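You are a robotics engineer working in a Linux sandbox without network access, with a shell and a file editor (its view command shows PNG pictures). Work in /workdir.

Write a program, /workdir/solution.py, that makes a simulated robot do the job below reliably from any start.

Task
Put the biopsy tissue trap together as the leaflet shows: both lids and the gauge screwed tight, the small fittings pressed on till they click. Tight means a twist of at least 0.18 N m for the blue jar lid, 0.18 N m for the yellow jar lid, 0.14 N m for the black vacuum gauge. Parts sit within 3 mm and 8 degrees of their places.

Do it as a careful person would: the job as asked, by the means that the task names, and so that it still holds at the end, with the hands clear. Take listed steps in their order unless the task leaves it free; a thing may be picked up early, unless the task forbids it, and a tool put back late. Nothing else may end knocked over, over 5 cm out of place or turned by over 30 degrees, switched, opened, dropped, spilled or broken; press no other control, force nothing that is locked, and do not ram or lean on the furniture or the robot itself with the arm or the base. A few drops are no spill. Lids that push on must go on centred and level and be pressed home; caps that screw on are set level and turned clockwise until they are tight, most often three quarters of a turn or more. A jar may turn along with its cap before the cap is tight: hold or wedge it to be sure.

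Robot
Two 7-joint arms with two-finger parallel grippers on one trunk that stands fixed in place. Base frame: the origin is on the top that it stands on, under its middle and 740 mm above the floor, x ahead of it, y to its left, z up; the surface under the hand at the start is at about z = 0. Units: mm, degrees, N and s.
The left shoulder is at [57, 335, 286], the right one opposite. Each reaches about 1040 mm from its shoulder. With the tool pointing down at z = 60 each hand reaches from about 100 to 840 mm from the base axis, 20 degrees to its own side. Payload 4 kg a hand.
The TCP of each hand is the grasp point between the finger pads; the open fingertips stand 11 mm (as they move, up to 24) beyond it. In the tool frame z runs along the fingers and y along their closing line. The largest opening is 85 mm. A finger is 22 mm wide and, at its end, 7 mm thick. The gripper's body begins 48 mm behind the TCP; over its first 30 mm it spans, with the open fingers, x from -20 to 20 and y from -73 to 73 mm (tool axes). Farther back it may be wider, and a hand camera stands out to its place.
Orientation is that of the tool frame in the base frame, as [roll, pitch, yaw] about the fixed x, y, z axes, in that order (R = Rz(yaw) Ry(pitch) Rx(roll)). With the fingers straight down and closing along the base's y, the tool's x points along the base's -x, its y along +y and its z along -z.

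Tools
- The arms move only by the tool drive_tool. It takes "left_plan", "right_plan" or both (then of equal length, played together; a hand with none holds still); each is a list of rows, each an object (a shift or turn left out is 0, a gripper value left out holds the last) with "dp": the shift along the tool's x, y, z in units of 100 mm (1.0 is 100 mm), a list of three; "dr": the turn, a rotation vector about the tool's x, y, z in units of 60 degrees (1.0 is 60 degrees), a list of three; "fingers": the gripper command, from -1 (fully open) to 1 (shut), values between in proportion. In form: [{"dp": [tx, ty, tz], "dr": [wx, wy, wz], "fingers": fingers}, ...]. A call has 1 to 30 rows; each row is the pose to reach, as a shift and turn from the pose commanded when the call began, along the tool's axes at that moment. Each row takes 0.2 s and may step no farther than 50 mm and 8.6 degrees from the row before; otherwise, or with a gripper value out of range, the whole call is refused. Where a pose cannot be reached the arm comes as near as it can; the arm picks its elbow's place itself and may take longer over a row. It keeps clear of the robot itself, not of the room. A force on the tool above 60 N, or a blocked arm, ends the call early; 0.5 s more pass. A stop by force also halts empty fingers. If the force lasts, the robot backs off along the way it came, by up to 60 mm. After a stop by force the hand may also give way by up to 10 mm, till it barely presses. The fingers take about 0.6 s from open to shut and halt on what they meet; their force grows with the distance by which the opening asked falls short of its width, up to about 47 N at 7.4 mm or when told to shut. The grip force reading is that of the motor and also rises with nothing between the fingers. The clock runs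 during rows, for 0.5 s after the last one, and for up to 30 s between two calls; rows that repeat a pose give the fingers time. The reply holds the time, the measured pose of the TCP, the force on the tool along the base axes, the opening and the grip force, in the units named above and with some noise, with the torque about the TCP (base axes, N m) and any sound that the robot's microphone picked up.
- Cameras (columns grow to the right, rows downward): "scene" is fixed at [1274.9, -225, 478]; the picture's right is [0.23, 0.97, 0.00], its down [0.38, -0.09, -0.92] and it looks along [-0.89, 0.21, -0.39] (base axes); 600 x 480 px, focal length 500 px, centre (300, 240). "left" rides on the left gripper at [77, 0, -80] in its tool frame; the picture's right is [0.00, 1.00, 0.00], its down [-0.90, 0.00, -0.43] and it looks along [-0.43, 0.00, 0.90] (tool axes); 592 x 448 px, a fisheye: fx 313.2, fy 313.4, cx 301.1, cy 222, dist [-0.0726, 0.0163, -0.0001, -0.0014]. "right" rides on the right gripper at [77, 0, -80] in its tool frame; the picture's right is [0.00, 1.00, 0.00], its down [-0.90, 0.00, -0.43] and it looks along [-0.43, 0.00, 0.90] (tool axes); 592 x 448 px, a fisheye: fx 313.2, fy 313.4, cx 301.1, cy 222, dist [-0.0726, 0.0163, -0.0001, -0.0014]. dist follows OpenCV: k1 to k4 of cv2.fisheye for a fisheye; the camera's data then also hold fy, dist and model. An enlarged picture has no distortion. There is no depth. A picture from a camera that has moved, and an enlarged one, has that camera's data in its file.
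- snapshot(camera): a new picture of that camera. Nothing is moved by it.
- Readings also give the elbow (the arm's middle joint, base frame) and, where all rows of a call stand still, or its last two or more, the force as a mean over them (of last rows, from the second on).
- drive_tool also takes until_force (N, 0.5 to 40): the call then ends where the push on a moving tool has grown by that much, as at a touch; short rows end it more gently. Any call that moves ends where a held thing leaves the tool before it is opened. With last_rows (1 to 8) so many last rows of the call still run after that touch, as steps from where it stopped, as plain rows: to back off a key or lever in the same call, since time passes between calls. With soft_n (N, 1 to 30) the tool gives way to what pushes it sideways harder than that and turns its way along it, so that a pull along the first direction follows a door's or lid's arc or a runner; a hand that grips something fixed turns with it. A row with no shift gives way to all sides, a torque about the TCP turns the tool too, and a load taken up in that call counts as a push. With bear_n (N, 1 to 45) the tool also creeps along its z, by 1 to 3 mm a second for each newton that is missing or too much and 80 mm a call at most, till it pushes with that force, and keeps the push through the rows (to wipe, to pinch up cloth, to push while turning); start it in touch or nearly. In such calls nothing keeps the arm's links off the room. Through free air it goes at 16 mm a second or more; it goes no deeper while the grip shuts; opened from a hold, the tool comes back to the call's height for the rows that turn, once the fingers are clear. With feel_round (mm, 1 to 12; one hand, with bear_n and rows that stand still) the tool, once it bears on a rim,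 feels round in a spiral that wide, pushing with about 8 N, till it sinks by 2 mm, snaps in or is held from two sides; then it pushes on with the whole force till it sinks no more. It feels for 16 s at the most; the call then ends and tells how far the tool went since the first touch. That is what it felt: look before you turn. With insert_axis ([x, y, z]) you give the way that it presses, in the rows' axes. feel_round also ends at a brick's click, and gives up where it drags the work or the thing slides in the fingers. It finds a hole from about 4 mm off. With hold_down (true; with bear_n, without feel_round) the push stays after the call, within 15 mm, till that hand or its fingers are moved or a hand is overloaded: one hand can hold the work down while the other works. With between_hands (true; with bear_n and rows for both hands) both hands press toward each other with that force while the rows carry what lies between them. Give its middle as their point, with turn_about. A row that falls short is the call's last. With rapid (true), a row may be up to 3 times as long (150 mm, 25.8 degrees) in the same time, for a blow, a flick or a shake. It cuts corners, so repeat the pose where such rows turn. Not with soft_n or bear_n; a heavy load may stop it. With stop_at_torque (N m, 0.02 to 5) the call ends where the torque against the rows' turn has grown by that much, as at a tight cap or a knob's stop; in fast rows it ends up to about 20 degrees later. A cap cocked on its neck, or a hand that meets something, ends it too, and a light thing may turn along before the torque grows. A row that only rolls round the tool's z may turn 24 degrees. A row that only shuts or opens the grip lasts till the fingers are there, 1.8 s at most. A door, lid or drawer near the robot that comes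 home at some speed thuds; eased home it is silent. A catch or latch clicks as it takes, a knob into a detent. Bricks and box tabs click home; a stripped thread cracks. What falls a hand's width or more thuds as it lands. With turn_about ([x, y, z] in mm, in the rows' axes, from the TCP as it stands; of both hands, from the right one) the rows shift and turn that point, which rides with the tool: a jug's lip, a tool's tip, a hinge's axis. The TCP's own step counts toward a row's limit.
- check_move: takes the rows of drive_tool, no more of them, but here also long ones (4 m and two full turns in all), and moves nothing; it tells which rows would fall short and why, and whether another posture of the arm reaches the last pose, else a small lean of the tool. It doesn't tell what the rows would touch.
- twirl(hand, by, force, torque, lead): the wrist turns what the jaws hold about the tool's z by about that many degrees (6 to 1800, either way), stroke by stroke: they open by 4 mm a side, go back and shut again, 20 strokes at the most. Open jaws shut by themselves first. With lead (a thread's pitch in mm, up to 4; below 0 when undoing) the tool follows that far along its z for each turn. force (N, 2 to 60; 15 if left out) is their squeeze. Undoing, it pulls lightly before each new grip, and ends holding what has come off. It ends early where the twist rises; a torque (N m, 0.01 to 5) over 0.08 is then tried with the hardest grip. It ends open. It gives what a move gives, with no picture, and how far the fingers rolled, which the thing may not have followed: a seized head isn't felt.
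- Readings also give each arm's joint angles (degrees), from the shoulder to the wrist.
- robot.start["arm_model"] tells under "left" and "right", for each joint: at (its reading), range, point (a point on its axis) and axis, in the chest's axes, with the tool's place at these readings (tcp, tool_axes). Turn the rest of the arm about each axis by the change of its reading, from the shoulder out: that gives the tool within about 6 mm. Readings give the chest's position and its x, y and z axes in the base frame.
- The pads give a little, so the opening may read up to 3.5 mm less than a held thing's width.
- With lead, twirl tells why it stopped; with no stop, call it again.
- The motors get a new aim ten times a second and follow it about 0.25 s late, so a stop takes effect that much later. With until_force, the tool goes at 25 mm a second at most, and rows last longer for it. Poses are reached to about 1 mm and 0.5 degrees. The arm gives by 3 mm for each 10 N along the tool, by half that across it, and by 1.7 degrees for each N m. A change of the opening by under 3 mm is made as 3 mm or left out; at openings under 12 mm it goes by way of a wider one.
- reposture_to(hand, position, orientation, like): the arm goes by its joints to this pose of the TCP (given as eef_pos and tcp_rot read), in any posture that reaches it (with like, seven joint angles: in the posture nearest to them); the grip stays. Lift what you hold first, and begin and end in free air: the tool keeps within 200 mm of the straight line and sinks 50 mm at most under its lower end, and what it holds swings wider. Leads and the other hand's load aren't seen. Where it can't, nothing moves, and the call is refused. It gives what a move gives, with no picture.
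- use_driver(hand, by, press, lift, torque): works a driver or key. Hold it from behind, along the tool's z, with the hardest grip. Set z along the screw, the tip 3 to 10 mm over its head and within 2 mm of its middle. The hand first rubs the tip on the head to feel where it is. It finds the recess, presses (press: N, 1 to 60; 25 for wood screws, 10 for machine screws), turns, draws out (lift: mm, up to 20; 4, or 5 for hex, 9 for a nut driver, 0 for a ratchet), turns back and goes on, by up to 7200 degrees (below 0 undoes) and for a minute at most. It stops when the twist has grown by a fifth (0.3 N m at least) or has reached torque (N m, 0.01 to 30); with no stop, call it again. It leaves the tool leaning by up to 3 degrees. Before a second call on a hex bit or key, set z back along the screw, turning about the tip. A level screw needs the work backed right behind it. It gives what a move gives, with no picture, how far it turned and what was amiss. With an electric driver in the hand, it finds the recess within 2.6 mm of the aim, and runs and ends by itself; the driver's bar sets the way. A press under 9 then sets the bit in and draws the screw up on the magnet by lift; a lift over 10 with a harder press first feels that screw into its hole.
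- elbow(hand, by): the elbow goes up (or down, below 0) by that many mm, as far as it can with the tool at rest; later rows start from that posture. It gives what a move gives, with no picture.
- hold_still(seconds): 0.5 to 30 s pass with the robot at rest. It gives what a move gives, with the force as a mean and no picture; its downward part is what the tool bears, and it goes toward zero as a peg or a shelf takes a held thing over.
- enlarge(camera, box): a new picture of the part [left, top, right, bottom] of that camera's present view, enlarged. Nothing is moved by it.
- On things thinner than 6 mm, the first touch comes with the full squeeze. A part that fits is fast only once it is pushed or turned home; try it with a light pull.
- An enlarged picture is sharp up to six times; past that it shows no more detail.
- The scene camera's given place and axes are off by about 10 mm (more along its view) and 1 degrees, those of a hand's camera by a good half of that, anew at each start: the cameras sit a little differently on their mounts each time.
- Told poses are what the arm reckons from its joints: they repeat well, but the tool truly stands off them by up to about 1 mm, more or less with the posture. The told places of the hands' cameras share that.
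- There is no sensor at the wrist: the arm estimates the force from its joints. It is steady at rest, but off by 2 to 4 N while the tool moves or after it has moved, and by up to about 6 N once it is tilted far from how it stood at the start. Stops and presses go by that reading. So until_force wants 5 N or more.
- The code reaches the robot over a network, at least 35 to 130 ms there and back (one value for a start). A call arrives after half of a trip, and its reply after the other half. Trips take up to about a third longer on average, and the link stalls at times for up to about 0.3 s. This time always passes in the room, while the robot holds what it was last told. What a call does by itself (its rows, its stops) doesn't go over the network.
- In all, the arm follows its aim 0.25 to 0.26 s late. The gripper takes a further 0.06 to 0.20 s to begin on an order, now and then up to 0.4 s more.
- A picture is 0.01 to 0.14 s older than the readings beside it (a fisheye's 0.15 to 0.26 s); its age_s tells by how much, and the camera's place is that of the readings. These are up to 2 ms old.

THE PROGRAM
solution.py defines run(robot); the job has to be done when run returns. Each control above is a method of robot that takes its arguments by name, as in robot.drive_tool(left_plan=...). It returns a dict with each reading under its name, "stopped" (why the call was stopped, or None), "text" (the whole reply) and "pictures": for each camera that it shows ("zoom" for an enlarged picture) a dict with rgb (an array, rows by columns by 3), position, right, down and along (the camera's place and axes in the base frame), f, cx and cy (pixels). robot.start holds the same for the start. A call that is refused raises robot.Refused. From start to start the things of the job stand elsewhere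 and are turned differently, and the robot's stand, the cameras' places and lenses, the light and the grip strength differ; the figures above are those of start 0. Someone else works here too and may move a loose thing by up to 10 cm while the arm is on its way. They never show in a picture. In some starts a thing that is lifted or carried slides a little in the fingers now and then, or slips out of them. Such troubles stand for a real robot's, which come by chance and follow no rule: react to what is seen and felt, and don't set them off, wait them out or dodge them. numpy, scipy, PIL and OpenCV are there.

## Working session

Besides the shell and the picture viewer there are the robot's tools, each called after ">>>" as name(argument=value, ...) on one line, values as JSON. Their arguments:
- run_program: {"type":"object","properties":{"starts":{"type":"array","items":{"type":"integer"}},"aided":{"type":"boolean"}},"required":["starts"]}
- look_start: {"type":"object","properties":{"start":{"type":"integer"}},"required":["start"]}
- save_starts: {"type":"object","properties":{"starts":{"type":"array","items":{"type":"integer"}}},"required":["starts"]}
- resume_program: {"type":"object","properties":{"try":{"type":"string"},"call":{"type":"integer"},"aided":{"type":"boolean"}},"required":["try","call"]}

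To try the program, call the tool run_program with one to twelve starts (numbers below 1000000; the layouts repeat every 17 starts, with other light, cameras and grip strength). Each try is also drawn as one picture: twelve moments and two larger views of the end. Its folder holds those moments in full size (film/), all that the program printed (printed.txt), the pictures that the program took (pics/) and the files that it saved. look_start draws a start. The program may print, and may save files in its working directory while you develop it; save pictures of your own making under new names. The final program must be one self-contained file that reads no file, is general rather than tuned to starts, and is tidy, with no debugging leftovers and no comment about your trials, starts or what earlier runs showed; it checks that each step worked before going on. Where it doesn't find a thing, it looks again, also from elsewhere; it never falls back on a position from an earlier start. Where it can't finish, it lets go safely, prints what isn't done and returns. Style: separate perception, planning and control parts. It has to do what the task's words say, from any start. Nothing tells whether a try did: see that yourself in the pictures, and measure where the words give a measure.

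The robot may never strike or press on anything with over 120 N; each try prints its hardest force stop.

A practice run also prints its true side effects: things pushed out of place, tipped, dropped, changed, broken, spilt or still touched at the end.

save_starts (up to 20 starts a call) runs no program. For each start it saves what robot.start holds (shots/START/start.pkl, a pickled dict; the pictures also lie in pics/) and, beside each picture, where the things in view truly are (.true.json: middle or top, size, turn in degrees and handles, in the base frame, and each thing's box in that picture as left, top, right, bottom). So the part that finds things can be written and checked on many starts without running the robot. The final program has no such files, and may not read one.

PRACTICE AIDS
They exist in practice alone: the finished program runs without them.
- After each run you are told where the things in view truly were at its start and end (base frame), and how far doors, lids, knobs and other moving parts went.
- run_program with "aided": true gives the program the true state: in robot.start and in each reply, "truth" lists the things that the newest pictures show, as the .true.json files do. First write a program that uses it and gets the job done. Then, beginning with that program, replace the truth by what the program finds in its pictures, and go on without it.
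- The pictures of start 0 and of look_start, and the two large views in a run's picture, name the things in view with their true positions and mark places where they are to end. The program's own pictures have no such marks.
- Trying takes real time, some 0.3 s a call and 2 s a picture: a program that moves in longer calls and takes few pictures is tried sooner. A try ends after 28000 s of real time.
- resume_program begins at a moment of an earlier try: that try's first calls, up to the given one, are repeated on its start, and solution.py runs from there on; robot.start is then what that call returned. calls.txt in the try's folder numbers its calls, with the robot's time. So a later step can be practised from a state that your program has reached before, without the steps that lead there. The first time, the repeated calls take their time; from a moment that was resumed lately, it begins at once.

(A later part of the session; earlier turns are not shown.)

>>> run_program(starts=[59,60,61,62,63,64,65,66,67,68], aided=true)

```text
start 59: the program ran to its end; ended at 1621 s after 913 calls; force stops 0; side effects: none; picture: runs/037_start59/film.png
truly, at the start (base frame, mm): trap stand middle [441.0, 47.0, 16.0], turned -104.0 degrees; collecting jar middle [546.0, -278.0, 39.0], turned 134.0 degrees; overflow jar middle [477.0, -205.0, 32.0], turned 134.0 degrees; green tissue basket middle [610.0, -217.0, 42.0], turned 134.0 degrees; white float cage middle [516.0, -162.0, 35.0], turned 132.0 degrees; orange float middle [195.0, 45.0, 18.0], turned 135.0 degrees; grey link pipe middle [279.0, 299.0, 23.0], turned -29.0 degrees; blue jar lid middle [677.0, -153.0, 20.0], turned 134.0 degrees; yellow jar lid middle [594.0, -50.0, 20.0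], turned 170.0 degrees; purple check valve middle [127.0, 42.0, 9.0], turned 129.0 degrees; white air filter middle [102.0, 139.0, 28.0], turned 135.0 degrees; silver hose barb middle [283.0, 156.0, 20.0], turned 135.0 degrees; black vacuum gauge middle [233.0, 106.0, 17.0], turned 135.0 degrees; red regulator knob middle [201.0, 155.0, 13.0], turned -169.0 degrees; brass silencer middle [147.0, 124.0, 13.0], turned 137.0 degrees; trap leaflet middle [215.0, -234.0, 133.0], turned 130.0 degrees
truly, at the end (base frame, mm): trap stand middle [441.0, 48.0, 16.0], turned -104.0 degrees; collecting jar middle [480.0, 81.0, 41.0], turned 59.0 degrees; overflow jar middle [460.0, 0.0, 34.0], turned 54.0 degrees; green tissue basket middle [480.0, 81.0, 48.0], turned -109.0 degrees; white float cage middle [460.0, 0.0, 41.0], turned 53.0 degrees; orange float middle [459.0, -1.0, 28.0], turned -128.0 degrees; grey link pipe middle [470.0, 40.0, 133.0], turned 76.0 degrees; blue jar lid middle [480.0, 81.0, 84.0], turned 39.0 degrees; yellow jar lid middle [460.0, 0.0, 70.0], turned 147.0 degrees; purple check valve middle [480.0, 81.0, 107.0], turned -125.0 degrees; white air filter middle [460.0, 0.0, 100.0], turned 70.0 degrees; silver hose barb middle [415.0, 135.0, 38.0], turned -122.0 degrees; black vacuum gauge middle [403.0, 88.0, 35.0], turned 0.0 degrees; red regulator knob middle [389.0, 30.0, 31.0], turned 147.0 degrees; brass silencer middle [378.0, -15.0, 36.0], turned -49.0 degrees; trap leaflet middle [215.0, -234.0, 133.0], turned 130.0 degrees
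[325 600] REL blue lid end rel -20 left 1 jar 59 lid z [68.0, 100.0] tilt 1
[433 819] REL yellow lid end rel 92 left -1 jar 55 lid z [54.0, 85.0] tilt 0
[752 1350] REL vacuum gauge down rel 104 left 2 jar -104 lid z [22.0, 48.0] tilt 0
[913 1621] END undone [] real 2629

start 60: the program ran to its end; ended at 1592 s after 912 calls; force stops 0; side effects: none; picture: runs/037_start60/film.png
truly, at the start (base frame, mm): trap stand middle [436.0, 17.0, 16.0], turned 72.0 degrees; collecting jar middle [578.0, -256.0, 39.0], turned 135.0 degrees; overflow jar middle [508.0, -185.0, 32.0], turned 135.0 degrees; green tissue basket middle [641.0, -194.0, 42.0], turned 135.0 degrees; white float cage middle [534.0, -136.0, 35.0], turned -39.0 degrees; orange float middle [231.0, 81.0, 18.0], turned 135.0 degrees; grey link pipe middle [287.0, 259.0, 24.0], turned 85.0 degrees; blue jar lid middle [706.0, -129.0, 20.0], turned 135.0 degrees; yellow jar lid middle [622.0, -37.0, 20.0], turned 169.0 degrees; purple check valve middle [224.0, 211.0, 13.0], turned 4.0 degrees; white air filter middle [61.0, 154.0, 18.0], turned 43.0 degrees; silver hose barb middle [318.0, 191.0, 20.0], turned 135.0 degrees; black vacuum gauge middle [269.0, 141.0, 17.0], turned 135.0 degrees; red regulator knob middle [264.0, 337.0, 13.0], turned -137.0 degrees; brass silencer middle [191.0, 160.0, 13.0], turned -148.0 degrees; trap jar tray middle [608.0, -155.0, 6.0], turned 135.0 degrees
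truly, at the end (base frame, mm): trap stand middle [438.0, 16.0, 16.0], turned 72.0 degrees; collecting jar middle [397.0, -15.0, 41.0], turned 66.0 degrees; overflow jar middle [422.0, 66.0, 34.0], turned -163.0 degrees; green tissue basket middle [396.0, -14.0, 48.0], turned -140.0 degrees; white float cage middle [422.0, 66.0, 41.0], turned 60.0 degrees; grey link pipe middle [409.0, 25.0, 133.0], turned 73.0 degrees; blue jar lid middle [397.0, -15.0, 84.0], turned 161.0 degrees; yellow jar lid middle [422.0, 66.0, 70.0], turned -32.0 degrees; purple check valve middle [397.0, -15.0, 107.0], turned -29.0 degrees; white air filter middle [422.0, 66.0, 100.0], turned -57.0 degrees; silver hose barb middle [457.0, -72.0, 38.0], turned 68.0 degrees; black vacuum gauge middle [472.0, -27.0, 35.0], turned 160.0 degrees; red regulator knob middle [491.0, 30.0, 31.0], turned -155.0 degrees; brass silencer middle [505.0, 74.0, 36.0], turned -46.0 degrees; trap leaflet middle [270.0, -195.0, 133.0], turned 137.0 degrees; trap fittings tray middle [255.0, 198.0, 6.0], turned 135.0 degrees
Trouble: the overflow jar is not in its place.
   at call 120
[130 256] read_part overflow jar [ 508.1 -184.9    4. ] [ 533.7 -232.4    4. ] err [0.7 0.6 0. ] tilt 0.0/0
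[356 644] REL blue lid end rel 95 left 0 jar 66 lid z [68.0, 99.0] tilt 0
[465 855] REL yellow lid end rel 131 left 1 jar -162 lid z [54.0, 85.0] tilt 0
[753 1326] REL vacuum gauge down rel 88 left 3 jar 72 lid z [22.0, 48.0] tilt 0
[912 1592] END undone [] real 2797

start 61: the program ran to its end; ended at 1247 s after 646 calls; force stops 0; side effects: none; picture: runs/037_start61/film.png
truly, at the start (base frame, mm): trap stand middle [437.0, 33.0, 16.0], turned 70.0 degrees; collecting jar middle [574.0, -256.0, 39.0], turned 134.0 degrees; overflow jar middle [504.0, -184.0, 32.0], turned 134.0 degrees; green tissue basket middle [637.0, -195.0, 42.0], turned 134.0 degrees; white float cage middle [573.0, -102.0, 35.0], turned -41.0 degrees; orange float middle [231.0, 81.0, 18.0], turned 135.0 degrees; grey link pipe middle [305.0, 340.0, 23.0], turned -102.0 degrees; blue jar lid middle [703.0, -131.0, 20.0], turned 134.0 degrees; yellow jar lid middle [634.0, -59.0, 20.0], turned 134.0 degrees; purple check valve middle [181.0, 241.0, 13.0], turned 24.0 degrees; white air filter middle [80.0, 127.0, 18.0], turned 71.0 degrees; silver hose barb middle [318.0, 191.0, 20.0], turned 135.0 degrees; black vacuum gauge middle [269.0, 141.0, 17.0], turned 135.0 degrees; red regulator knob middle [344.0, 284.0, 13.0], turned -165.0 degrees; brass silencer middle [284.0, 204.0, 13.0], turned -85.0 degrees; trap leaflet middle [252.0, -182.0, 133.0], turned 137.0 degrees
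truly, at the end (base frame, mm): trap stand middle [437.0, 33.0, 16.0], turned 70.0 degrees; collecting jar middle [395.0, 3.0, 41.0], turned 65.0 degrees; overflow jar middle [422.0, 83.0, 34.0], turned 127.0 degrees; green tissue basket middle [395.0, 4.0, 48.0], turned 67.0 degrees; white float cage middle [422.0, 83.0, 41.0], turned 30.0 degrees; grey link pipe middle [305.0, 341.0, 23.0], turned -102.0 degrees; blue jar lid middle [395.0, 3.0, 84.0], turned 165.0 degrees; yellow jar lid middle [422.0, 83.0, 70.0], turned -73.0 degrees; purple check valve middle [395.0, 3.0, 107.0], turned -70.0 degrees; white air filter middle [276.0, -4.0, 18.0], turned -19.0 degrees; silver hose barb middle [318.0, 191.0, 20.0], turned 135.0 degrees; black vacuum gauge middle [269.0, 141.0, 17.0], turned 135.0 degrees; red regulator knob middle [344.0, 284.0, 13.0], turned -165.0 degrees; brass silencer middle [286.0, 204.0, 13.0], turned -21.0 degrees; trap leaflet middle [252.0, -182.0, 133.0], turned 137.0 degrees; trap fittings tray middle [255.0, 198.0, 6.0], turned 135.0 degrees
[320 590] REL blue lid end rel 100 left 1 jar 65 lid z [68.0, 99.0] tilt 0
[431 804] REL yellow lid end rel 161 left 2 jar 126 lid z [54.0, 86.0] tilt 1
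Trouble: the right hand fell short of its goal.
   at call 533
Trouble: the air filter is not in its place.
   at call 544
[555 1034] read_part air filter [267.9 -27.   18. ] [271.7 133.2  31.9] err [-12.7 155.1   1.3] tilt 122.5/90
Trouble: the air filter is not in its place.
   at call 568
[580 1098] read_part air filter [255.1 141.6  31.9] [267.9 -28.1  18. ] err [-0.5 -1.9 -0. ] tilt 90.0/90
Trouble: the air filter is not in its place.
   at call 590
[601 1141] read_part air filter [267.6 -26.8  18. ] [268.  -26.7  18. ] err [-0.4 -0.5 -0. ] tilt 90.0/90
Trouble: the air filter is not in its place.
   at call 609
[620 1181] read_part air filter [267.8 -27.1  18. ] [272.  133.1  31.9] err [-12.7 154.9   1.3] tilt 122.5/90
Trouble: the air filter is not in its place.
   at call 628
[638 1223] read_part air filter [272.  133.1  31.9] [273.1 -29.3  18. ] err [ 1.9 -2.3 -0. ] tilt 90.0/90
Trouble: the right hand fell short of its goal.
   at call 643
[646 1247] END undone ['air filter', 'link pipe', 'vacuum gauge', 'hose barb', 'regulator knob', 'silencer'] real 1985

start 62: the program ran to its end; ended at 1614 s after 901 calls; force stops 0; side effects: none; picture: runs/037_start62/film.png
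truly, at the start (base frame, mm): trap stand middle [355.0, -42.0, 16.0], turned 63.0 degrees; collecting jar middle [543.0, -291.0, 39.0], turned 135.0 degrees; overflow jar middle [472.0, -221.0, 32.0], turned 135.0 degrees; green tissue basket middle [605.0, -229.0, 42.0], turned 135.0 degrees; white float cage middle [573.0, -88.0, 35.0], turned -163.0 degrees; orange float middle [195.0, 45.0, 18.0], turned 135.0 degrees; grey link pipe middle [248.0, 314.0, 23.0], turned 71.0 degrees; blue jar lid middle [670.0, -164.0, 20.0], turned 135.0 degrees; yellow jar lid middle [506.0, 32.0, 16.0], turned 38.0 degrees; purple check valve middle [99.0, 32.0, 9.0], turned -65.0 degrees; white air filter middle [123.0, 115.0, 22.0], turned 55.0 degrees; silver hose barb middle [283.0, 156.0, 20.0], turned 135.0 degrees; black vacuum gauge middle [233.0, 106.0, 17.0], turned 135.0 degrees; red regulator knob middle [203.0, 175.0, 13.0], turned 64.0 degrees; brass silencer middle [62.0, 66.0, 9.0], turned -87.0 degrees; trap leaflet middle [200.0, -216.0, 133.0], turned 133.0 degrees
truly, at the end (base frame, mm): trap stand middle [356.0, -43.0, 16.0], turned 63.0 degrees; collecting jar middle [311.0, -66.0, 41.0], turned 81.0 degrees; overflow jar middle [348.0, 8.0, 34.0], turned -154.0 degrees; green tissue basket middle [310.0, -66.0, 48.0], turned -109.0 degrees; white float cage middle [347.0, 9.0, 41.0], turned -134.0 degrees; grey link pipe middle [330.0, -29.0, 133.0], turned 63.0 degrees; blue jar lid middle [311.0, -66.0, 84.0], turned -49.0 degrees; yellow jar lid middle [348.0, 8.0, 70.0], turned -50.0 degrees; purple check valve middle [311.0, -66.0, 107.0], turned -153.0 degrees; white air filter middle [348.0, 8.0, 100.0], turned -120.0 degrees; silver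 hose barb middle [362.0, -133.0, 38.0], turned -162.0 degrees; black vacuum gauge middle [384.0, -90.0, 35.0], turned 116.0 degrees; red regulator knob middle [411.0, -37.0, 31.0], turned 76.0 degrees; brass silencer middle [432.0, 4.0, 36.0], turned -26.0 degrees; trap leaflet middle [200.0, -216.0, 133.0], turned 133.0 degrees
[332 614] REL blue lid end rel -130 left 0 jar 81 lid z [68.0, 99.0] tilt 0
[437 822] REL yellow lid end rel 103 left -1 jar -154 lid z [54.0, 85.0] tilt 0
[739 1344] REL vacuum gauge down rel 53 left -14 jar 63 lid z [22.0, 48.0] tilt 0
[901 1614] END undone [] real 2611

start 63: the program ran to its end; ended at 1693 s after 952 calls; force stops 0; side effects: none; picture: runs/037_start63/film.png
truly, at the start (base frame, mm): trap stand middle [450.0, 49.0, 16.0], turned 84.0 degrees; collecting jar middle [591.0, -234.0, 39.0], turned 134.0 degrees; overflow jar middle [522.0, -162.0, 32.0], turned 134.0 degrees; green tissue basket middle [654.0, -173.0, 42.0], turned 134.0 degrees; white float cage middle [542.0, -100.0, 35.0], turned 92.0 degrees; orange float middle [231.0, 81.0, 18.0], turned 135.0 degrees; grey link pipe middle [226.0, 173.0, 24.0], turned 35.0 degrees; blue jar lid middle [721.0, -109.0, 20.0], turned 134.0 degrees; yellow jar lid middle [651.0, -37.0, 20.0], turned 134.0 degrees; purple check valve middle [294.0, 239.0, 13.0], turned -177.0 degrees; white air filter middle [156.0, 202.0, 22.0], turned -179.0 degrees; silver hose barb middle [318.0, 191.0, 20.0], turned 135.0 degrees; black vacuum gauge middle [269.0, 141.0, 17.0], turned 135.0 degrees; red regulator knob middle [234.0, 305.0, 13.0], turned 155.0 degrees; brass silencer middle [326.0, 352.0, 9.0], turned 80.0 degrees; trap leaflet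 middle [222.0, -170.0, 133.0], turned 137.0 degrees
truly, at the end (base frame, mm): trap stand middle [452.0, 48.0, 16.0], turned 84.0 degrees; collecting jar middle [418.0, 8.0, 41.0], turned 108.0 degrees; green tissue basket middle [418.0, 9.0, 48.0], turned -151.0 degrees; white float cage middle [425.0, 93.0, 41.0], turned 162.0 degrees; grey link pipe middle [422.0, 51.0, 133.0], turned 85.0 degrees; blue jar lid middle [418.0, 8.0, 84.0], turned -2.0 degrees; yellow jar lid middle [425.0, 93.0, 70.0], turned 37.0 degrees; purple check valve middle [418.0, 8.0, 107.0], turned -14.0 degrees; white air filter middle [425.0, 93.0, 100.0], turned -116.0 degrees; silver hose barb middle [490.0, -34.0, 38.0], turned -120.0 degrees; black vacuum gauge middle [495.0, 14.0, 35.0], turned 171.0 degrees; red regulator knob middle [500.0, 73.0, 31.0], turned -31.0 degrees; brass silencer middle [505.0, 119.0, 36.0], turned 148.0 degrees; trap leaflet middle [221.0, -171.0, 133.0], turned 137.0 degrees; trap fittings tray middle [255.0, 198.0, 6.0], turned 135.0 degrees
Trouble: the overflow jar is not in its place.
   at call 114
[125 257] read_part overflow jar [ 521.3 -161.7    4. ] [ 562.1 -207.5    4. ] err [ 0.1 -0.5  0. ] tilt 0.0/0
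[330 611] REL blue lid end rel -110 left 0 jar 106 lid z [68.0, 99.0] tilt 0
[437 819] REL yellow lid end rel -110 left 0 jar 147 lid z [54.0, 85.0] tilt 0
Trouble: the link pipe sits askew.
   at call 624
[788 1418] REL vacuum gauge down rel 87 left 1 jar 84 lid z [22.0, 48.0] tilt 0
[952 1693] END undone [] real 2769

start 64: the program ran to its end; ended at 1488 s after 870 calls; force stops 0; side effects: none; picture: runs/037_start64/film.png
truly, at the start (base frame, mm): trap stand middle [430.0, 60.0, 16.0], turned 60.0 degrees; collecting jar middle [578.0, -256.0, 39.0], turned 135.0 degrees; overflow jar middle [508.0, -185.0, 32.0], turned 135.0 degrees; green tissue basket middle [641.0, -194.0, 42.0], turned 135.0 degrees; white float cage middle [583.0, -88.0, 35.0], turned -114.0 degrees; orange float middle [244.0, 89.0, 18.0], turned 134.0 degrees; grey link pipe middle [337.0, 243.0, 24.0], turned -48.0 degrees; blue jar lid middle [706.0, -129.0, 20.0], turned 135.0 degrees; yellow jar lid middle [635.0, -58.0, 20.0], turned 135.0 degrees; purple check valve middle [345.0, 306.0, 13.0], turned 110.0 degrees; white air filter middle [152.0, 184.0, 28.0], turned 134.0 degrees; silver hose barb middle [333.0, 198.0, 20.0], turned 134.0 degrees; black vacuum gauge middle [283.0, 149.0, 17.0], turned 134.0 degrees; red regulator knob middle [90.0, 144.0, 9.0], turned 118.0 degrees; brass silencer middle [275.0, 291.0, 13.0], turned 52.0 degrees; trap leaflet middle [246.0, -199.0, 133.0], turned 126.0 degrees
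truly, at the end (base frame, mm): trap stand middle [431.0, 60.0, 16.0], turned 60.0 degrees; collecting jar middle [385.0, 39.0, 41.0], turned -124.0 degrees; overflow jar middle [425.0, 112.0, 34.0], turned 104.0 degrees; green tissue basket middle [384.0, 39.0, 48.0], turned 127.0 degrees; white float cage middle [426.0, 111.0, 41.0], turned 17.0 degrees; grey link pipe middle [405.0, 75.0, 133.0], turned -120.0 degrees; blue jar lid middle [385.0, 39.0, 84.0], turned 67.0 degrees; yellow jar lid middle [425.0, 112.0, 70.0], turned -124.0 degrees; purple check valve middle [385.0, 39.0, 107.0], turned -12.0 degrees; white air filter middle [425.0, 112.0, 100.0], turned 55.0 degrees; silver hose barb middle [431.0, -31.0, 38.0], turned 54.0 degrees; black vacuum gauge middle [455.0, 11.0, 35.0], turned 144.0 degrees; red regulator knob middle [485.0, 63.0, 31.0], turned -162.0 degrees; brass silencer middle [508.0, 103.0, 36.0], turned 81.0 degrees; trap leaflet middle [246.0, -199.0, 133.0], turned 126.0 degrees; trap fittings tray middle [270.0, 206.0, 6.0], turned 134.0 degrees
Trouble: the overflow jar is not in its place.
   at call 122
[133 258] read_part overflow jar [ 509.5 -183.6    4. ] [ 597.9 -215.6    4. ] err [0.9 1.4 0. ] tilt 0.0/0
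[353 619] REL blue lid end rel -169 left 1 jar -124 lid z [68.0, 99.0] tilt 0
[455 818] REL yellow lid end rel 132 left 1 jar 104 lid z [54.0, 85.0] tilt 0
[727 1258] REL vacuum gauge down rel 84 left 0 jar 60 lid z [22.0, 48.0] tilt 0
[870 1488] END undone [] real 2489

start 65: the program ran to its end; ended at 1563 s after 896 calls; force stops 0; side effects: none; picture: runs/037_start65/film.png
truly, at the start (base frame, mm): trap stand middle [426.0, 25.0, 16.0], turned 136.0 degrees; collecting jar middle [569.0, -256.0, 39.0], turned 134.0 degrees; overflow jar middle [499.0, -185.0, 32.0], turned 134.0 degrees; green tissue basket middle [632.0, -194.0, 42.0], turned 134.0 degrees; white float cage middle [514.0, -122.0, 35.0], turned 15.0 degrees; orange float middle [229.0, 78.0, 18.0], turned 134.0 degrees; grey link pipe middle [305.0, 339.0, 23.0], turned 90.0 degrees; blue jar lid middle [697.0, -130.0, 20.0], turned 134.0 degrees; yellow jar lid middle [512.0, 146.0, 16.0], turned -36.0 degrees; purple check valve middle [212.0, 173.0, 13.0], turned 46.0 degrees; white air filter middle [173.0, 224.0, 22.0], turned 65.0 degrees; silver hose barb middle [318.0, 187.0, 20.0], turned 134.0 degrees; black vacuum gauge middle [268.0, 138.0, 17.0], turned 134.0 degrees; red regulator knob middle [192.0, 137.0, 13.0], turned 115.0 degrees; brass silencer middle [289.0, 261.0, 13.0], turned 40.0 degrees; trap leaflet middle [268.0, -196.0, 133.0], turned 133.0 degrees
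truly, at the end (base frame, mm): trap stand middle [427.0, 25.0, 16.0], turned 136.0 degrees; collecting jar middle [437.0, -26.0, 41.0], turned 63.0 degrees; overflow jar middle [376.0, 32.0, 34.0], turned 174.0 degrees; green tissue basket middle [437.0, -27.0, 48.0], turned -101.0 degrees; white float cage middle [376.0, 32.0, 41.0], turned -43.0 degrees; grey link pipe middle [406.0, 3.0, 133.0], turned -44.0 degrees; blue jar lid middle [437.0, -26.0, 84.0], turned -8.0 degrees; yellow jar lid middle [376.0, 32.0, 70.0], turned 126.0 degrees; purple check valve middle [437.0, -26.0, 107.0], turned -4.0 degrees; white air filter middle [376.0, 32.0, 100.0], turned 122.0 degrees; silver hose barb middle [515.0, 4.0, 38.0], turned 91.0 degrees; black vacuum gauge middle [481.0, 37.0, 35.0], turned -159.0 degrees; red regulator knob middle [437.0, 79.0, 31.0], turned -159.0 degrees; brass silencer middle [404.0, 110.0, 36.0], turned -41.0 degrees; trap leaflet middle [268.0, -196.0, 133.0], turned 133.0 degrees; trap fittings tray middle [254.0, 195.0, 6.0], turned 134.0 degrees
Trouble: the collecting jar is not in its place.
   at call 91
[102 208] read_part collecting jar [ 567.8 -255.2    4. ] [ 544.  -211.3    4. ] err [-1.  -0.3 -0. ] tilt 0.0/0
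[347 617] REL blue lid end rel -71 left 0 jar 63 lid z [68.0, 100.0] tilt 1
[447 827] REL yellow lid end rel -48 left -2 jar 174 lid z [53.0, 87.0] tilt 2
[757 1346] REL vacuum gauge down rel 65 left 0 jar 136 lid z [22.0, 48.0] tilt 0
[896 1563] END undone [] real 2631

start 66: the program ran to its end; ended at 1152 s after 622 calls; force stops 6, the hardest at 77 N; side effects: tt tray r tipped; tt tray r is still touched; tt link is still touched; picture: runs/037_start66/film.png
truly, at the start (base frame, mm): trap stand middle [454.0, 49.0, 16.0], turned 62.0 degrees; collecting jar middle [564.0, -249.0, 39.0], turned 132.0 degrees; overflow jar middle [498.0, -175.0, 32.0], turned 132.0 degrees; green tissue basket middle [630.0, -191.0, 42.0], turned 132.0 degrees; white float cage middle [538.0, -102.0, 35.0], turned 55.0 degrees; orange float middle [230.0, 81.0, 18.0], turned 135.0 degrees; grey link pipe middle [296.0, 351.0, 25.0], turned -180.0 degrees; blue jar lid middle [698.0, -129.0, 20.0], turned 132.0 degrees; yellow jar lid middle [634.0, -19.0, 20.0], turned 87.0 degrees; purple check valve middle [267.0, 222.0, 13.0], turned -13.0 degrees; white air filter middle [73.0, 132.0, 18.0], turned 138.0 degrees; silver hose barb middle [318.0, 191.0, 20.0], turned 135.0 degrees; black vacuum gauge middle [269.0, 141.0, 17.0], turned 135.0 degrees; red regulator knob middle [201.0, 169.0, 13.0], turned 54.0 degrees; brass silencer middle [366.0, 250.0, 13.0], turned -132.0 degrees; trap leaflet middle [294.0, -213.0, 133.0], turned 135.0 degrees
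truly, at the end (base frame, mm): trap stand middle [480.0, 25.0, 16.0], turned 68.0 degrees; collecting jar middle [437.0, -2.0, 41.0], turned -112.0 degrees; overflow jar middle [468.0, 75.0, 34.0], turned -135.0 degrees; green tissue basket middle [437.0, -2.0, 48.0], turned -136.0 degrees; white float cage middle [469.0, 75.0, 41.0], turned 177.0 degrees; grey link pipe middle [398.0, 128.0, 229.0], turned -169.0 degrees; blue jar lid middle [437.0, -2.0, 84.0], turned 76.0 degrees; yellow jar lid middle [468.0, 75.0, 70.0], turned -71.0 degrees; purple check valve middle [437.0, -2.0, 107.0], turned -68.0 degrees; white air filter middle [468.0, 75.0, 100.0], turned 174.0 degrees; silver hose barb middle [408.0, -39.0, 15.0], turned 14.0 degrees; black vacuum gauge middle [334.0, -113.0, 16.0], turned 76.0 degrees; red regulator knob middle [356.0, -188.0, 13.0], turned 66.0 degrees; brass silencer middle [576.0, 35.0, 14.0], turned 176.0 degrees; trap fittings tray middle [265.0, 83.0, 151.0], turned 105.0 degrees; trap leaflet middle [253.0, -263.0, 133.0], turned 135.0 degrees
[327 607] REL blue lid end rel -172 left 1 jar -122 lid z [68.0, 99.0] tilt 0
[439 820] REL yellow lid end rel 64 left 0 jar -139 lid z [54.0, 85.0] tilt 0
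Trouble: the left hand fell short of its goal.
   at call 602
Trouble: the left hand was stopped on its way: stopped in row 6 (left hand): the force on the tool passed its limit at 63 N (the readings are from after the stop); the commanded pose is now the measured one.
   at call 603
Trouble: the stand is not in its place.
   at call 611
Trouble: the left hand fell short of its goal.
   at call 612
Trouble: the left hand was stopped on its way: stopped in row 6 (left hand): the force on the tool passed its limit at 77 N (the readings are from after the stop); the commanded pose is now the measured one.
   at call 613
Trouble: the left hand fell short of its goal.
   at call 614
Trouble: the left hand was stopped on its way: stopped in row 6 (left hand): the force on the tool passed its limit at 66 N (the readings are from after the stop); the commanded pose is now the measured one.
   at call 615
   at call 617
   at call 619
   at call 621
[622 1152] END undone ['link pipe', 'vacuum gauge', 'hose barb', 'regulator knob', 'silencer'] real 1913

start 67: the program ran to its end; ended at 994 s after 683 calls; force stops 0; side effects: none; picture: runs/037_start67/film.png
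truly, at the start (base frame, mm): trap stand middle [479.0, 49.0, 16.0], turned 150.0 degrees; collecting jar middle [578.0, -256.0, 39.0], turned 135.0 degrees; overflow jar middle [508.0, -185.0, 32.0], turned 135.0 degrees; green tissue basket middle [641.0, -194.0, 42.0], turned 135.0 degrees; white float cage middle [575.0, -91.0, 35.0], turned -109.0 degrees; orange float middle [231.0, 81.0, 18.0], turned 135.0 degrees; grey link pipe middle [328.0, 272.0, 24.0], turned 135.0 degrees; blue jar lid middle [706.0, -129.0, 20.0], turned 135.0 degrees; yellow jar lid middle [635.0, -58.0, 20.0], turned 135.0 degrees; purple check valve middle [223.0, 159.0, 13.0], turned 119.0 degrees; white air filter middle [197.0, 233.0, 22.0], turned -117.0 degrees; silver hose barb middle [318.0, 191.0, 20.0], turned 135.0 degrees; black vacuum gauge middle [269.0, 141.0, 17.0], turned 135.0 degrees; red regulator knob middle [380.0, 289.0, 9.0], turned -38.0 degrees; brass silencer middle [130.0, 76.0, 9.0], turned -86.0 degrees; trap leaflet middle [260.0, -215.0, 133.0], turned 137.0 degrees
truly, at the end (base frame, mm): trap stand middle [479.0, 50.0, 16.0], turned 150.0 degrees; collecting jar middle [501.0, 3.0, 41.0], turned -124.0 degrees; overflow jar middle [428.0, 45.0, 34.0], turned -125.0 degrees; green tissue basket middle [501.0, 2.0, 48.0], turned 76.0 degrees; white float cage middle [439.0, 37.0, 78.0], turned 48.0 degrees; orange float middle [231.0, 81.0, 18.0], turned 135.0 degrees; grey link pipe middle [328.0, 272.0, 24.0], turned 135.0 degrees; blue jar lid middle [706.0, -129.0, 20.0], turned 135.0 degrees; yellow jar lid middle [635.0, -58.0, 20.0], turned 135.0 degrees; purple check valve middle [223.0, 159.0, 13.0], turned 119.0 degrees; white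 air filter middle [197.0, 233.0, 22.0], turned -117.0 degrees; silver hose barb middle [318.0, 191.0, 20.0], turned 135.0 degrees; black vacuum gauge middle [269.0, 141.0, 17.0], turned 135.0 degrees; red regulator knob middle [380.0, 289.0, 9.0], turned -38.0 degrees; brass silencer middle [130.0, 76.0, 9.0], turned -86.0 degrees; trap leaflet middle [260.0, -215.0, 133.0], turned 137.0 degrees
Trouble: the float cage sits askew.
   at call 203
Trouble: the float cage is not in its place.
   at call 209
[219 395] read_part float cage [419.2  50.9  34. ] None 
[262 445] read_part float cage None None 
[304 499] read_part float cage None None 
Trouble: the float cage was not found.
   at call 304
[313 515] read_part float cage [419.2  50.9  34. ] None 
[356 565] read_part float cage None None 
[398 619] read_part float cage None None 
Trouble: the float cage was not found.
   at call 398
[407 636] read_part float cage [419.2  50.9  34. ] None 
[450 685] read_part float cage None None 
[492 739] read_part float cage None None 
Trouble: the float cage was not found.
   at call 492
[501 755] read_part float cage [419.2  50.9  34. ] None 
[545 807] read_part float cage None None 
[587 861] read_part float cage None None 
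Trouble: the float cage was not found.
   at call 587
[596 877] read_part float cage [419.2  50.9  34. ] None 
[640 929] read_part float cage None None 
[682 983] read_part float cage None None 
Trouble: the float cage was not found.
   at call 682
[683 994] END undone ['float cage', 'float', 'blue lid', 'yellow lid', 'check valve', 'air filter', 'link pipe', 'vacuum gauge', 'hose barb', 'regulator knob', 'silencer'] real 1560

start 68: the program ran to its end; ended at 2355 s after 1232 calls; force stops 0; side effects: none; picture: runs/037_start68/film.png
truly, at the start (base frame, mm): trap stand middle [411.0, 14.0, 16.0], turned 124.0 degrees; collecting jar middle [578.0, -256.0, 39.0], turned 135.0 degrees; overflow jar middle [508.0, -185.0, 32.0], turned 135.0 degrees; green tissue basket middle [641.0, -194.0, 42.0], turned 135.0 degrees; white float cage middle [610.0, -71.0, 35.0], turned 42.0 degrees; orange float middle [231.0, 81.0, 18.0], turned 135.0 degrees; grey link pipe middle [275.0, 244.0, 24.0], turned -164.0 degrees; blue jar lid middle [706.0, -129.0, 20.0], turned 135.0 degrees; yellow jar lid middle [540.0, 121.0, 16.0], turned -150.0 degrees; purple check valve middle [220.0, 292.0, 13.0], turned -176.0 degrees; white air filter middle [171.0, 131.0, 22.0], turned 45.0 degrees; silver hose barb middle [318.0, 191.0, 20.0], turned 135.0 degrees; black vacuum gauge middle [269.0, 141.0, 17.0], turned 135.0 degrees; red regulator knob middle [221.0, 170.0, 13.0], turned 42.0 degrees; brass silencer middle [135.0, 78.0, 9.0], turned 25.0 degrees; trap leaflet middle [257.0, -212.0, 133.0], turned 139.0 degrees
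truly, at the end (base frame, mm): trap stand middle [411.0, 15.0, 16.0], turned 124.0 degrees; collecting jar middle [409.0, -37.0, 41.0], turned -156.0 degrees; overflow jar middle [362.0, 33.0, 34.0], turned -123.0 degrees; green tissue basket middle [408.0, -37.0, 48.0], turned -123.0 degrees; white float cage middle [363.0, 33.0, 41.0], turned -167.0 degrees; grey link pipe middle [412.0, 33.0, 22.0], turned -59.0 degrees; blue jar lid middle [409.0, -37.0, 84.0], turned -127.0 degrees; yellow jar lid middle [362.0, 33.0, 70.0], turned 1.0 degrees; purple check valve middle [409.0, -37.0, 107.0], turned -27.0 degrees; white air filter middle [362.0, 33.0, 100.0], turned -137.0 degrees; silver hose barb middle [318.0, 191.0, 20.0], turned 135.0 degrees; black vacuum gauge middle [269.0, 141.0, 17.0], turned 135.0 degrees; red regulator knob middle [221.0, 170.0, 13.0], turned 42.0 degrees; brass silencer middle [135.0, 78.0, 9.0], turned 25.0 degrees; trap leaflet middle [257.0, -212.0, 133.0], turned 139.0 degrees; trap fittings tray middle [255.0, 198.0, 6.0], turned 135.0 degrees
Trouble: the collecting jar is not in its place.
   at call 91
[102 216] read_part collecting jar [ 578.5 -254.9    4. ] [ 608.8 -257.8    4. ] err [-0.2  0.2 -0. ] tilt 0.0/0
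[354 675] REL blue lid end rel 30 left 7 jar -156 lid z [68.0, 99.0] tilt 0
[463 897] REL yellow lid end rel 124 left 0 jar -123 lid z [54.0, 85.0] tilt 0
Trouble: the link pipe is not in its place.
   at call 656
[666 1250] read_part link pipe [386.1  -1.9 110.6] None 
[708 1313] read_part link pipe None None 
[751 1389] read_part link pipe None None 
Trouble: the link pipe was not found.
   at call 751
[762 1433] read_part link pipe [386.1  -1.9 110.6] None 
[805 1497] read_part link pipe None None 
[847 1576] read_part link pipe None None 
Trouble: the link pipe was not found.
   at call 847
[858 1621] read_part link pipe [386.1  -1.9 110.6] None 
[901 1686] read_part link pipe None None 
[943 1763] read_part link pipe None None 
Trouble: the link pipe was not found.
   at call 943
[954 1806] read_part link pipe [386.1  -1.9 110.6] None 
[997 1872] read_part link pipe None None 
[1039 1951] read_part link pipe None None 
Trouble: the link pipe was not found.
   at call 1039
[1050 1996] read_part link pipe [386.1  -1.9 110.6] None 
[1093 2062] read_part link pipe None None 
[1135 2139] read_part link pipe None None 
Trouble: the link pipe was not found.
   at call 1135
[1146 2183] read_part link pipe [386.1  -1.9 110.6] None 
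[1189 2247] read_part link pipe None None 
[1231 2322] read_part link pipe None None 
Trouble: the link pipe was not found.
   at call 1231
[1232 2355] END undone ['link pipe', 'vacuum gauge', 'hose barb', 'regulator knob', 'silencer'] real 3623
```

```bash
cd /workdir; cat > dev/lg.sh <<'EOF'
#!/bin/sh
# lg.sh run from to [width]
awk -F'[][ ]' -v a=$2 -v b=$3 '$2>=a && $2<=b' /workdir/runs/$1/log.txt | sed 's/head pan, tilt: \[[^]]*\]//; s/stopped in row \([0-9]*\) ([a-z ]*): /STOP\1 /; s/the force on the tool changed by as much as was asked[^h]*/felt /' | cut -c1-${4:-190}
EOF
chmod +x dev/lg.sh; dev/lg.sh 037_start67 186 210; echo; dev/lg.sh 037_start68 632 657
```

```text
[186 343] held float cage 0.65 foot [-15.3  -0.4  72. ] moved [-14.6  -0.4   0.7] rot [  0.1 -10.3  -0. ] err [ 6.7 -6.5 -3.6] tilt 10.2/0
[186 343] check_stand True 0.79 [479.4  49.1   0.2] yaw 150.0 moved [-0.3 -0.4  0.6]
[186 343] seat float cage [ 0.5 -0.1 -0. ]
[187 345]     r 7  [426.1  45.7 150. ] F [0.4 0.4 1.5] Mz -0.06 op 31.2 J [-23  82   5  60  93] E 607 
[188 346]     r 2  [426.4  45.9 139.2] F [0.3 0.5 0.1] Mz -0.05 op 31.2 J [-23  83   5  59  93] E 602 
[188 346] centre 1 [-0.18, 0.0, 0.42] rot [ 0.3 -0.2  0.1]
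[189 348]     r 18 {'until_force': 7} [426.8  46.7 130.7] F [-0.3 -0.9  1.6] Mz -0.05 op 31.2 J [-23  83   5  58  93] E 599  STOP6 felt he commanded pose now l
[190 350]     r 14 {'until_force': 12} [426.8  46.8 130.7] F [0.  0.8 0.8] Mz -0.03 op 31.2 J [-23  83   5  58  93] E 599  STOP4 felt he commanded pose now l
[190 350] insert float cage True foot-seat [ 0.5  1.2 46.9] F [0.  0.8 0.8]
[191 351]     r 2  [426.8  46.6 130.7] F [0.1 0.7 0.3] Mz -0.03 op 52.5 J [-23  83   5  58  93] E 599 
[192 352]     r 3  [427.   46.5 157.6] F [ 1.2  0.2 -0.7] Mz -0.03 op 52.5 J [-23  81   5  61  93] E 609 
[193 355]     r 8  [472.2   5.5 160. ] F [0.5 0.7 1.4] Mz -0.01 op 52.5 J [-18  80  13  63  90] E 614 
[195 355] check_stand True 0.67 [479.5  49.2  -0.6] yaw 150.1 moved [ 0.1  0.1 -0.8]
[195 355] mounted float cage 0.32 [6.  2.3 6.3] err [-16.    9.4 -31.9] tilt 3.1/72
[196 358]     r 8  [435.9  39.7 176.4] F [ 0.3 -0.4  0.6] Mz -0.01 op 52.5 J [-21  80  14  65  94] E 619 
[198 358] check_stand True 0.68 [479.6  48.9  -1. ] yaw 150.1 moved [ 0.1 -0.4 -0.4]
[198 358] mounted float cage 0.48 [11.4 -1.6 25. ] err [-19.2  13.7 -13.5] tilt 1.2/72
[199 362]     r 13  [431.2  40.9 312.6] F [-0.1 -0.1 -1.8] Mz -0.03 op 52.5 J [-13  64   7  86  53] E 646 
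[200 365]     r 11  [423.7  42.6 331.4] F [-0.6  0.2  0.7] Mz 0.1 op 52.5 J [ 1 63 -1 88 -1] E 652 
[201 368]     r 12  [418.6  42.1 175.8] F [-0.4 -0.7  0.8] Mz -0.05 op 52.5 J [  7  83  -4  62 -33] E 632 
[203 368] check_stand True 0.70 [479.   49.5  -1.1] yaw 150.1 moved [-0.7  0.6 -0.1]
[203 368] mounted float cage 0.21 [-0.3 -5.2 23.1] err [ -8.6  11.6 -15.5] tilt 0.4/72
[203 368] TROUBLE the float cage sits askew
[204 370]     r 3  [418.7  42.2 216.2] F [-0.4  0.3  0.1] Mz 0.02 op 52.5 J [  7  80  -4  68 -33] E 641 
[205 374]     r 19  [ 420.2 -313.9  344.7] F [0.5 1.3 0.5] Mz -0.09 op 52.5 J [18 99  0 73  0] E 706 
[206 376]     r 8  [ 358.1 -399.5  378.3] F [ 0.5  1.7 -1.4] Mz 0.0 op 52.5 J [ 27 102   3  77   9] E 700 
[207 381]     l 16  [402.7 125.6 233.4] F [-2.9  0.6  0.7] Mz -0.16 op 52.5 J [-15 103   6  60 -52] E 690 
[208 383]     l 8  [366.4  30.4 173.9] F [-2.3  0.3 -0.3] Mz 0.05 op 52.5 J [-16 101   8  54 -72] E 665 
[209 383] check_part float cage False 0.06 moved [0. 0. 0.] err [-19.2  13.7 -13.5] tilt 1.2/72
[209 383] TROUBLE the float cage is not in its place
[210 385]     l 3  [366.5  31.  214. ] F [-1.6  0.3 -0.4] Mz -0.27 op 52.5 J [-16  97   7  61 -71] E 675 

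[632 1202]     r 14  [415.3  -0.2 199.8] F [-0.6 -1.1  0.4] Mz -0.05 op 11.5 J [-18  88   9  63  73] E 650 
[634 1202] held link pipe 0.54 foot [-15.   -0.3  54.9] moved [-14.2  -0.2   4.7] rot [ -0.  -23.8  -0.4] err [  2.6  -4.4 -15.1] tilt 23.7/2
[634 1202] check_stand True 0.86 [410.5  15.2  -1.1] yaw 123.9 moved [-0.5  0.1 -0.1]
[634 1202] seat link pipe [-0.1  0.3 -0. ]
[635 1206]     r 15  [390.9  -9.5 191.5] F [ 1.2 -1.4  2.2] Mz -0.05 op 11.5 J [-24  97 -15  56 100] E 649 
[636 1208]     r 2  [390.2  -9.1 180.8] F [-0.8 -1.4 -0.1] Mz 0.04 op 11.5 J [-24  98 -15  54 100] E 645 
[637 1209]     r 2  [391.4  -9.4 183.8] F [ 0.4 -1.1 -0.4] Mz -0.1 op 11.5 J [-24  97 -15  55 100] E 646 
[638 1210]     r 2  [390.3  -9.1 180.6] F [ 0.6 -1.7  0.6] Mz 0.14 op 11.5 J [-24  98 -15  54 100] E 645 
[639 1211]     r 2  [391.1  -9.6 184. ] F [ 0.  -1.3  0.4] Mz -0.02 op 11.5 J [-24  97 -15  55 100] E 646 
[640 1212]     r 2  [390.8  -9.2 181.1] F [ 0.1 -2.1 -0.9] Mz 0.03 op 11.5 J [-24  98 -15  54 100] E 645 
[640 1212] centre 5 [0.15, 0.02, -0.01] rot [0.  0.1 0.2]
[641 1214]     r 6 {'until_force': 7} [390.8  -8.4 173.2] F [ 1.6 -1.3  0.5] Mz 0.17 op 11.5 J [-24  98 -15  53 100] E 643  STOP6 felt he commanded pose now l
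[642 1215]     r 3 {'until_force': 12} [391.4  -7.3 172.4] F [-1.5  1.2 10.2] Mz -0.02 op 11.5 J [-24  98 -15  52 100] E 643 
[642 1215] insert link pipe True foot-seat [1.4 1.9 5.2] F [-1.5  1.2 10.2]
[643 1217]     r 2  [391.5  -7.4 172.6] F [ 1.  -0.5 -1.5] Mz 0.17 op 31.9 J [-24  98 -15  52 100] E 643 
[644 1218]     r 3  [390.9  -8.9 194.8] F [ 0.2 -0.3 -0.9] Mz -0.12 op 31.9 J [-25  97 -15  56  99] E 650  heard: thud
[645 1219]     r 2  [391.9  -7.7 200.8] F [ 0.7 -0.2 -0.1] Mz -0.03 op 31.9 J [-24  96 -15  57  98] E 651 
[646 1223]     r 16  [418.2 -51.5 239.4] F [-0.5 -0.6 -0.4] Mz 0.13 op 31.9 J [-21  89  10  68  77] E 667 
[648 1223] check_stand True 0.86 [410.7  15.6  -1.2] yaw 123.9 moved [ 0.2  0.4 -0.1]
[648 1223] mounted link pipe 0.08 [-1.9  0.6 -0.4] err [-25.6 -35.8 108.3] tilt 0.4/146
[649 1227]     r 13  [394.3  -4.9 257. ] F [ 0.  -1.2 -1.4] Mz 0.1 op 31.9 J [-28  85  12  72  98] E 664 
[651 1227] check_stand True 0.85 [410.6  15.2  -1.3] yaw 123.8 moved [-0.  -0.4 -0. ]
[651 1227] mounted link pipe 0.06 [0.1 0.3 0.8] err [-26.1 -34.4 109.5] tilt 1.4/146
[652 1232]     r 14  [387.1  -5.1 305. ] F [ 0.4 -0.6  0.9] Mz 0.09 op 31.9 J [-16  80   6  79  45] E 674 
[653 1234]     r 11  [379.4  -4.2 305.4] F [ 0.3 -1.3 -1. ] Mz -0.13 op 31.9 J [ -5  81   2  78 -10] E 678 
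[654 1237]     r 8  [376.1  -4.5 256.4] F [-0.5 -1.3 -0.2] Mz 0.03 op 31.9 J [ -1  88   0  70 -33] E 675 
[656 1237] check_stand True 0.84 [411.   14.8  -1.4] yaw 123.9 moved [ 0.4 -0.4 -0.1]
[656 1237] mounted link pipe 0.05 [ 0.2 -0.8 -0.3] err [-25.2 -34.3 108.2] tilt 0.3/146
[656 1237] TROUBLE the link pipe is not in its place
[657 1240]     r 12  [381.6   4.9 346.6] F [-0.6  0.3 -0.8] Mz -0.03 op 85.1 J [-8 73  3 86 12] E 678 
```

```bash
cd /workdir && dev/lg.sh 037_start66 572 603; echo; dev/lg.sh 037_start63 606 626
```

```text
[572 1060]     r 2  [446.7 100.1 110.7] F [0.9 0.7 0.4] Mz -0.02 op 55.9 J [ 31  74 -26  65 -56] E 558
[573 1062]     r 4  [447.  100.  159.6] F [0.1 0.2 0.4] Mz 0.04 op 55.9 J [ 32  70 -24  71 -58] E 577
[574 1064]     r 9  [394.1 127.1 212.4] F [0.5 1.  1. ] Mz -0.07 op 55.9 J [ 33  69 -21  76 -65] E 600
[576 1064] check_stand True 0.86 [454.3  48.9  -0.6] yaw 61.5 moved [-0.1 -0.4 -0.7]
[576 1064] mounted air filter 0.80 [0.  1.  2.3] err [ 1.2 -0.4  0.2] tilt 0.2/0
[577 1068]     r 8  [447.  100.6 172. ] F [2.4 0.2 0.6] Mz -0.02 op 0.0 J [ 33  69 -24  72 -58] E 581
[578 1069]     r 2  [446.4 100.7 152.4] F [0.7 1.4 1.8] Mz -0.06 op 0.0 J [ 33  71 -25  69 -58] E 575
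[579 1070]     r 2  [447.2 100.2 155.4] F [-0.5  1.6  1.8] Mz -0.09 op 0.0 J [ 33  71 -24  70 -58] E 576
[580 1071]     r 2  [447.2 100.4 152.6] F [0.3 1.2 2.7] Mz -0.04 op 0.0 J [ 32  71 -25  69 -57] E 575
[580 1071] centre 3 [0.04, -0.25, 0.2] rot [ 0.1 -0.  -0. ]
[581 1073]     r 6 {'until_force': 6} [448.  101.1 148.6] F [ 0.7 -0.2  2.7] Mz 0.01 op 0.0 J [ 32  71 -25  69 -57] E 573 STOP6 felt he commanded pose now l
[582 1074]     r 4 {'bear_n': 12} [447.8 101.2 148.2] F [ 1.8  0.4 11.8] Mz -0.02 op 0.0 J [ 32  71 -24  68 -58] E 573
[583 1075]     r 4 {'bear_n': 23} [448.5 102.1 147.6] F [ 0.2 -0.2 22.4] Mz -0.09 op 0.0 J [ 32  72 -25  68 -57] E 573
[584 1077]     r 4 {'bear_n': 34} [448.7 101.3 146.7] F [ 0.1 -0.7 32.5] Mz -0.15 op 0.0 J [ 32  72 -25  67 -57] E 574 heard: snap
[585 1078]     r 3  [446.2  99.4 170. ] F [1.5 0.8 0.3] Mz -0.12 op 0.0 J [ 32  70 -23  72 -58] E 581
[585 1078] ===== link pipe real 1785
[586 1081]     r 9  [354.  208.8 153.2] F [1.  0.2 2.5] Mz -0.01 op 32.0 J [ 24  72 -17  60 -44] E 582
[587 1084]     r 9  [232.2 298.6 130.7] F [0.2 1.1 1.5] Mz 0.04 op 32.0 J [ 21  71  -8  51 -32] E 567
[588 1084] check_part link pipe True 0.71 moved [ 0.5 -0.1 -0.3] err [1.1 1.1 0.1] tilt 0.1/0
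[590 1088]     r 17  [420.8  86.2 334.5] F [1.4 0.6 2.8] Mz -0.2 op 32.0 J [ 25  73  -8  72 -14] E 666
[591 1091]     r 13  [ 463.7 -220.9  306.3] F [0.6 1.8 0.8] Mz 0.02 op 32.0 J [ 34 100  -7  62   5] E 702
[592 1094]     r 13  [ 358.2 -399.4  379. ] F [1.4 1.8 3.1] Mz -0.17 op 32.0 J [ 41 103   8  78   3] E 696
[592 1094] take link pipe left yaw -0 lean 10 op 32 None
[593 1099]     l 18  [302.7 352.5  84.4] F [-0.2  0.6  0. ] Mz -0.16 op 32.0 J [ 31 133 -18  37  25] E 667
[594 1099] check_part link pipe True 0.71 moved [-0.9 -1.2  0.8] err [0.1 0.1 0.9] tilt 0.4/0
[595 1100]     l 2  [301.8 351.1  86. ] F [ 0.   0.3 -2.3] Mz -0.21 op 32.0 J [ 32 133 -17  38  25] E 667
[596 1102]     l 6 {'until_force': 10} [298.5 351.   55.6] F [ 1.4  0.6 -2. ] Mz 0.06 op 32.0 J [ 27 135 -22  31  30] E 651
[597 1103]     l 2  [299.4 351.1  55.7] F [ 0.5  0.1 -0.7] Mz -0.1 op 32.0 J [ 27 135 -22  31  30] E 652
[597 1103] centre 1 [0.46, -0.03, -0.24] rot [-0.2 -0.   0.1]
[598 1104]     l 2  [299.4 351.1  55.7] F [ 0.8  0.3 -0.7] Mz -0.06 op 12.0 J [ 27 135 -22  31  30] E 652
[599 1106] MOVED trap fittings tray [-1.  1.  6.]
[599 1106]     l 3  [299.1 351.2  67.7] F [ 0.4  2.7 -3.6] Mz -0.08 op 12.0 J [ 29 134 -20  33  28] E 659
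[600 1107] MOVED trap fittings tray [0. 2. 8.]
[600 1107]     l 3  [299.6 351.4  81.3] F [ 1.2  1.7 -4.8] Mz 0.0 op 12.0 J [ 30 133 -18  36  25] E 666
[601 1110] MOVED trap stand [ 26. -24.   0.]
[601 1110] MOVED trap fittings tray [ 101. -123.   74.]
[601 1110]     l 11  [388.4 213.8 195.2] F [-0.3  2.7 -2. ] Mz -0.42 op 12.0 J [ 38 110 -20  64 -28] E 680
[602 1112] MOVED trap fittings tray [  -3. -140.   32.]
[602 1112] MOVED trap leaflet [-37. -44.   0.]
[602 1112]     l 9  [405.8  66.7 221.4] F [-3.  11.4 36.7] Mz -0.14 op 12.0 J [ 40  99 -29  66 -69] E 668
[602 1112] TROUBLE the left hand fell short of its goal
[603 1114] MOVED trap fittings tray [ 1.  0. -4.]
[603 1114]     l 6  [403.8  66.8 212.5] F [-1.   0.4 -6.1] Mz 0.08 op 11.5 J [ 40 100 -28  65 -70] E 667 stops so far: 1, the hardest at 63 N STOP6 the force on the tool passed its limit at 
[603 1114] TROUBLE the left hand was stopped on its way: STOP6 the force on the tool passed its limit at 63 N (the readings are from after the stop); the commanded pose is now the measured o

[606 1119]     r 2  [420.2  39.7 184.3] F [-0.6  1.3 10.3] Mz -0.05 op 11.8 J [ -6 103 -27  38  70] E 664 
[607 1120]     r 2  [419.8  38.8 184.1] F [0.6 1.5 7.2] Mz 0.02 op 11.8 J [ -6 103 -26  39  70] E 662 
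[608 1121]     r 2  [419.5  39.2 184. ] F [-0.1  1.5  8.8] Mz -0.17 op 11.8 J [ -6 103 -26  38  70] E 664 
[608 1121] centre 6 [0.06, 0.02, 0.78] rot [-0.3 -0.   0.2]
[609 1123]     r 6 {'until_force': 7} [420.1  38.9 169.2] F [-0.4  1.3 11.7] Mz 0.06 op 11.8 J [ -7 104 -27  36  71] E 659 
[609 1123] insert link pipe True foot-seat [ 0.9 -0.3 -0. ] F [-0.4  1.3 11.7]
[610 1125]     r 2  [420.3  39.  169.2] F [-0.7  0.1  0.8] Mz 0.04 op 31.8 J [ -7 104 -27  36  71] E 660 
[611 1126]     r 3  [418.   37.1 189.7] F [-0.6  0.2 -0.2] Mz -0.18 op 31.8 J [ -6 103 -26  39  69] E 665 
[612 1127]     r 2  [420.1  39.1 196.2] F [-0.6 -1.   0.7] Mz -0.14 op 31.8 J [ -6 102 -26  40  68] E 667 
[613 1131]     r 14  [415.4  -6.5 240. ] F [ 1.6 -1.3  0.6] Mz -0.06 op 31.8 J [ 1 85 -1 69 44] E 663 
[615 1131] check_stand True 0.83 [450.8  49.1  -0.9] yaw 84.4 moved [ 0.8  0.1 -0. ]
[615 1131] mounted link pipe 0.81 [-6.2 -0.3 12. ] err [-0.3  0.9 -0.9] tilt 0.3/0
[616 1135]     r 12  [425.6  29.9 317.2] F [ 0.9 -1.5  0.5] Mz 0.12 op 31.8 J [-10  66   5  85  85] E 654 
[617 1137]     r 7  [428.9  49.1 257.4] F [ 1.6 -0.5  0.3] Mz -0.08 op 31.8 J [-14  71   7  76 105] E 639 
[619 1137] check_stand True 0.83 [450.1  48.9  -0.9] yaw 84.3 moved [-0.7 -0.2 -0. ]
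[619 1137] mounted link pipe 0.75 [-6.5 -0.4 11.9] err [-1.2  0.4 -1. ] tilt 0.5/0
[620 1141]     r 13  [421.9  49.5 257.8] F [ 0.4 -0.8 -0.3] Mz -0.02 op 31.8 J [-1 73  0 76 51] E 645 
[621 1144]     r 11  [414.5  50.1 257.1] F [ 1.2 -0.9  0.3] Mz 0.08 op 31.8 J [13 74 -7 76 -2] E 646 
[622 1146]     r 7  [411.4  49.2 257.1] F [ 1.4 -1.  -0.5] Mz 0.11 op 31.8 J [ 18  75  -9  75 -24] E 647 
[624 1146] check_stand True 0.89 [450.5  48.5  -0.8] yaw 84.3 moved [ 0.4 -0.4  0.1]
[624 1146] mounted link pipe 0.76 [-6.1 -0.5 12.3] err [-0.3  0.6 -0.6] tilt 0.8/0
[624 1146] TROUBLE the link pipe sits askew
[625 1151]     r 18  [ 438.3 -270.2  339.3] F [-0.3 -0.1 -0.2] Mz -0.1 op 31.8 J [28 96 -2 74  0] E 704 
[626 1154]     r 10  [ 357.9 -399.7  377.6] F [ 0.1 -0.4 -1.3] Mz -0.1 op 31.8 J [ 36 103   6  77   6] E 697 
```

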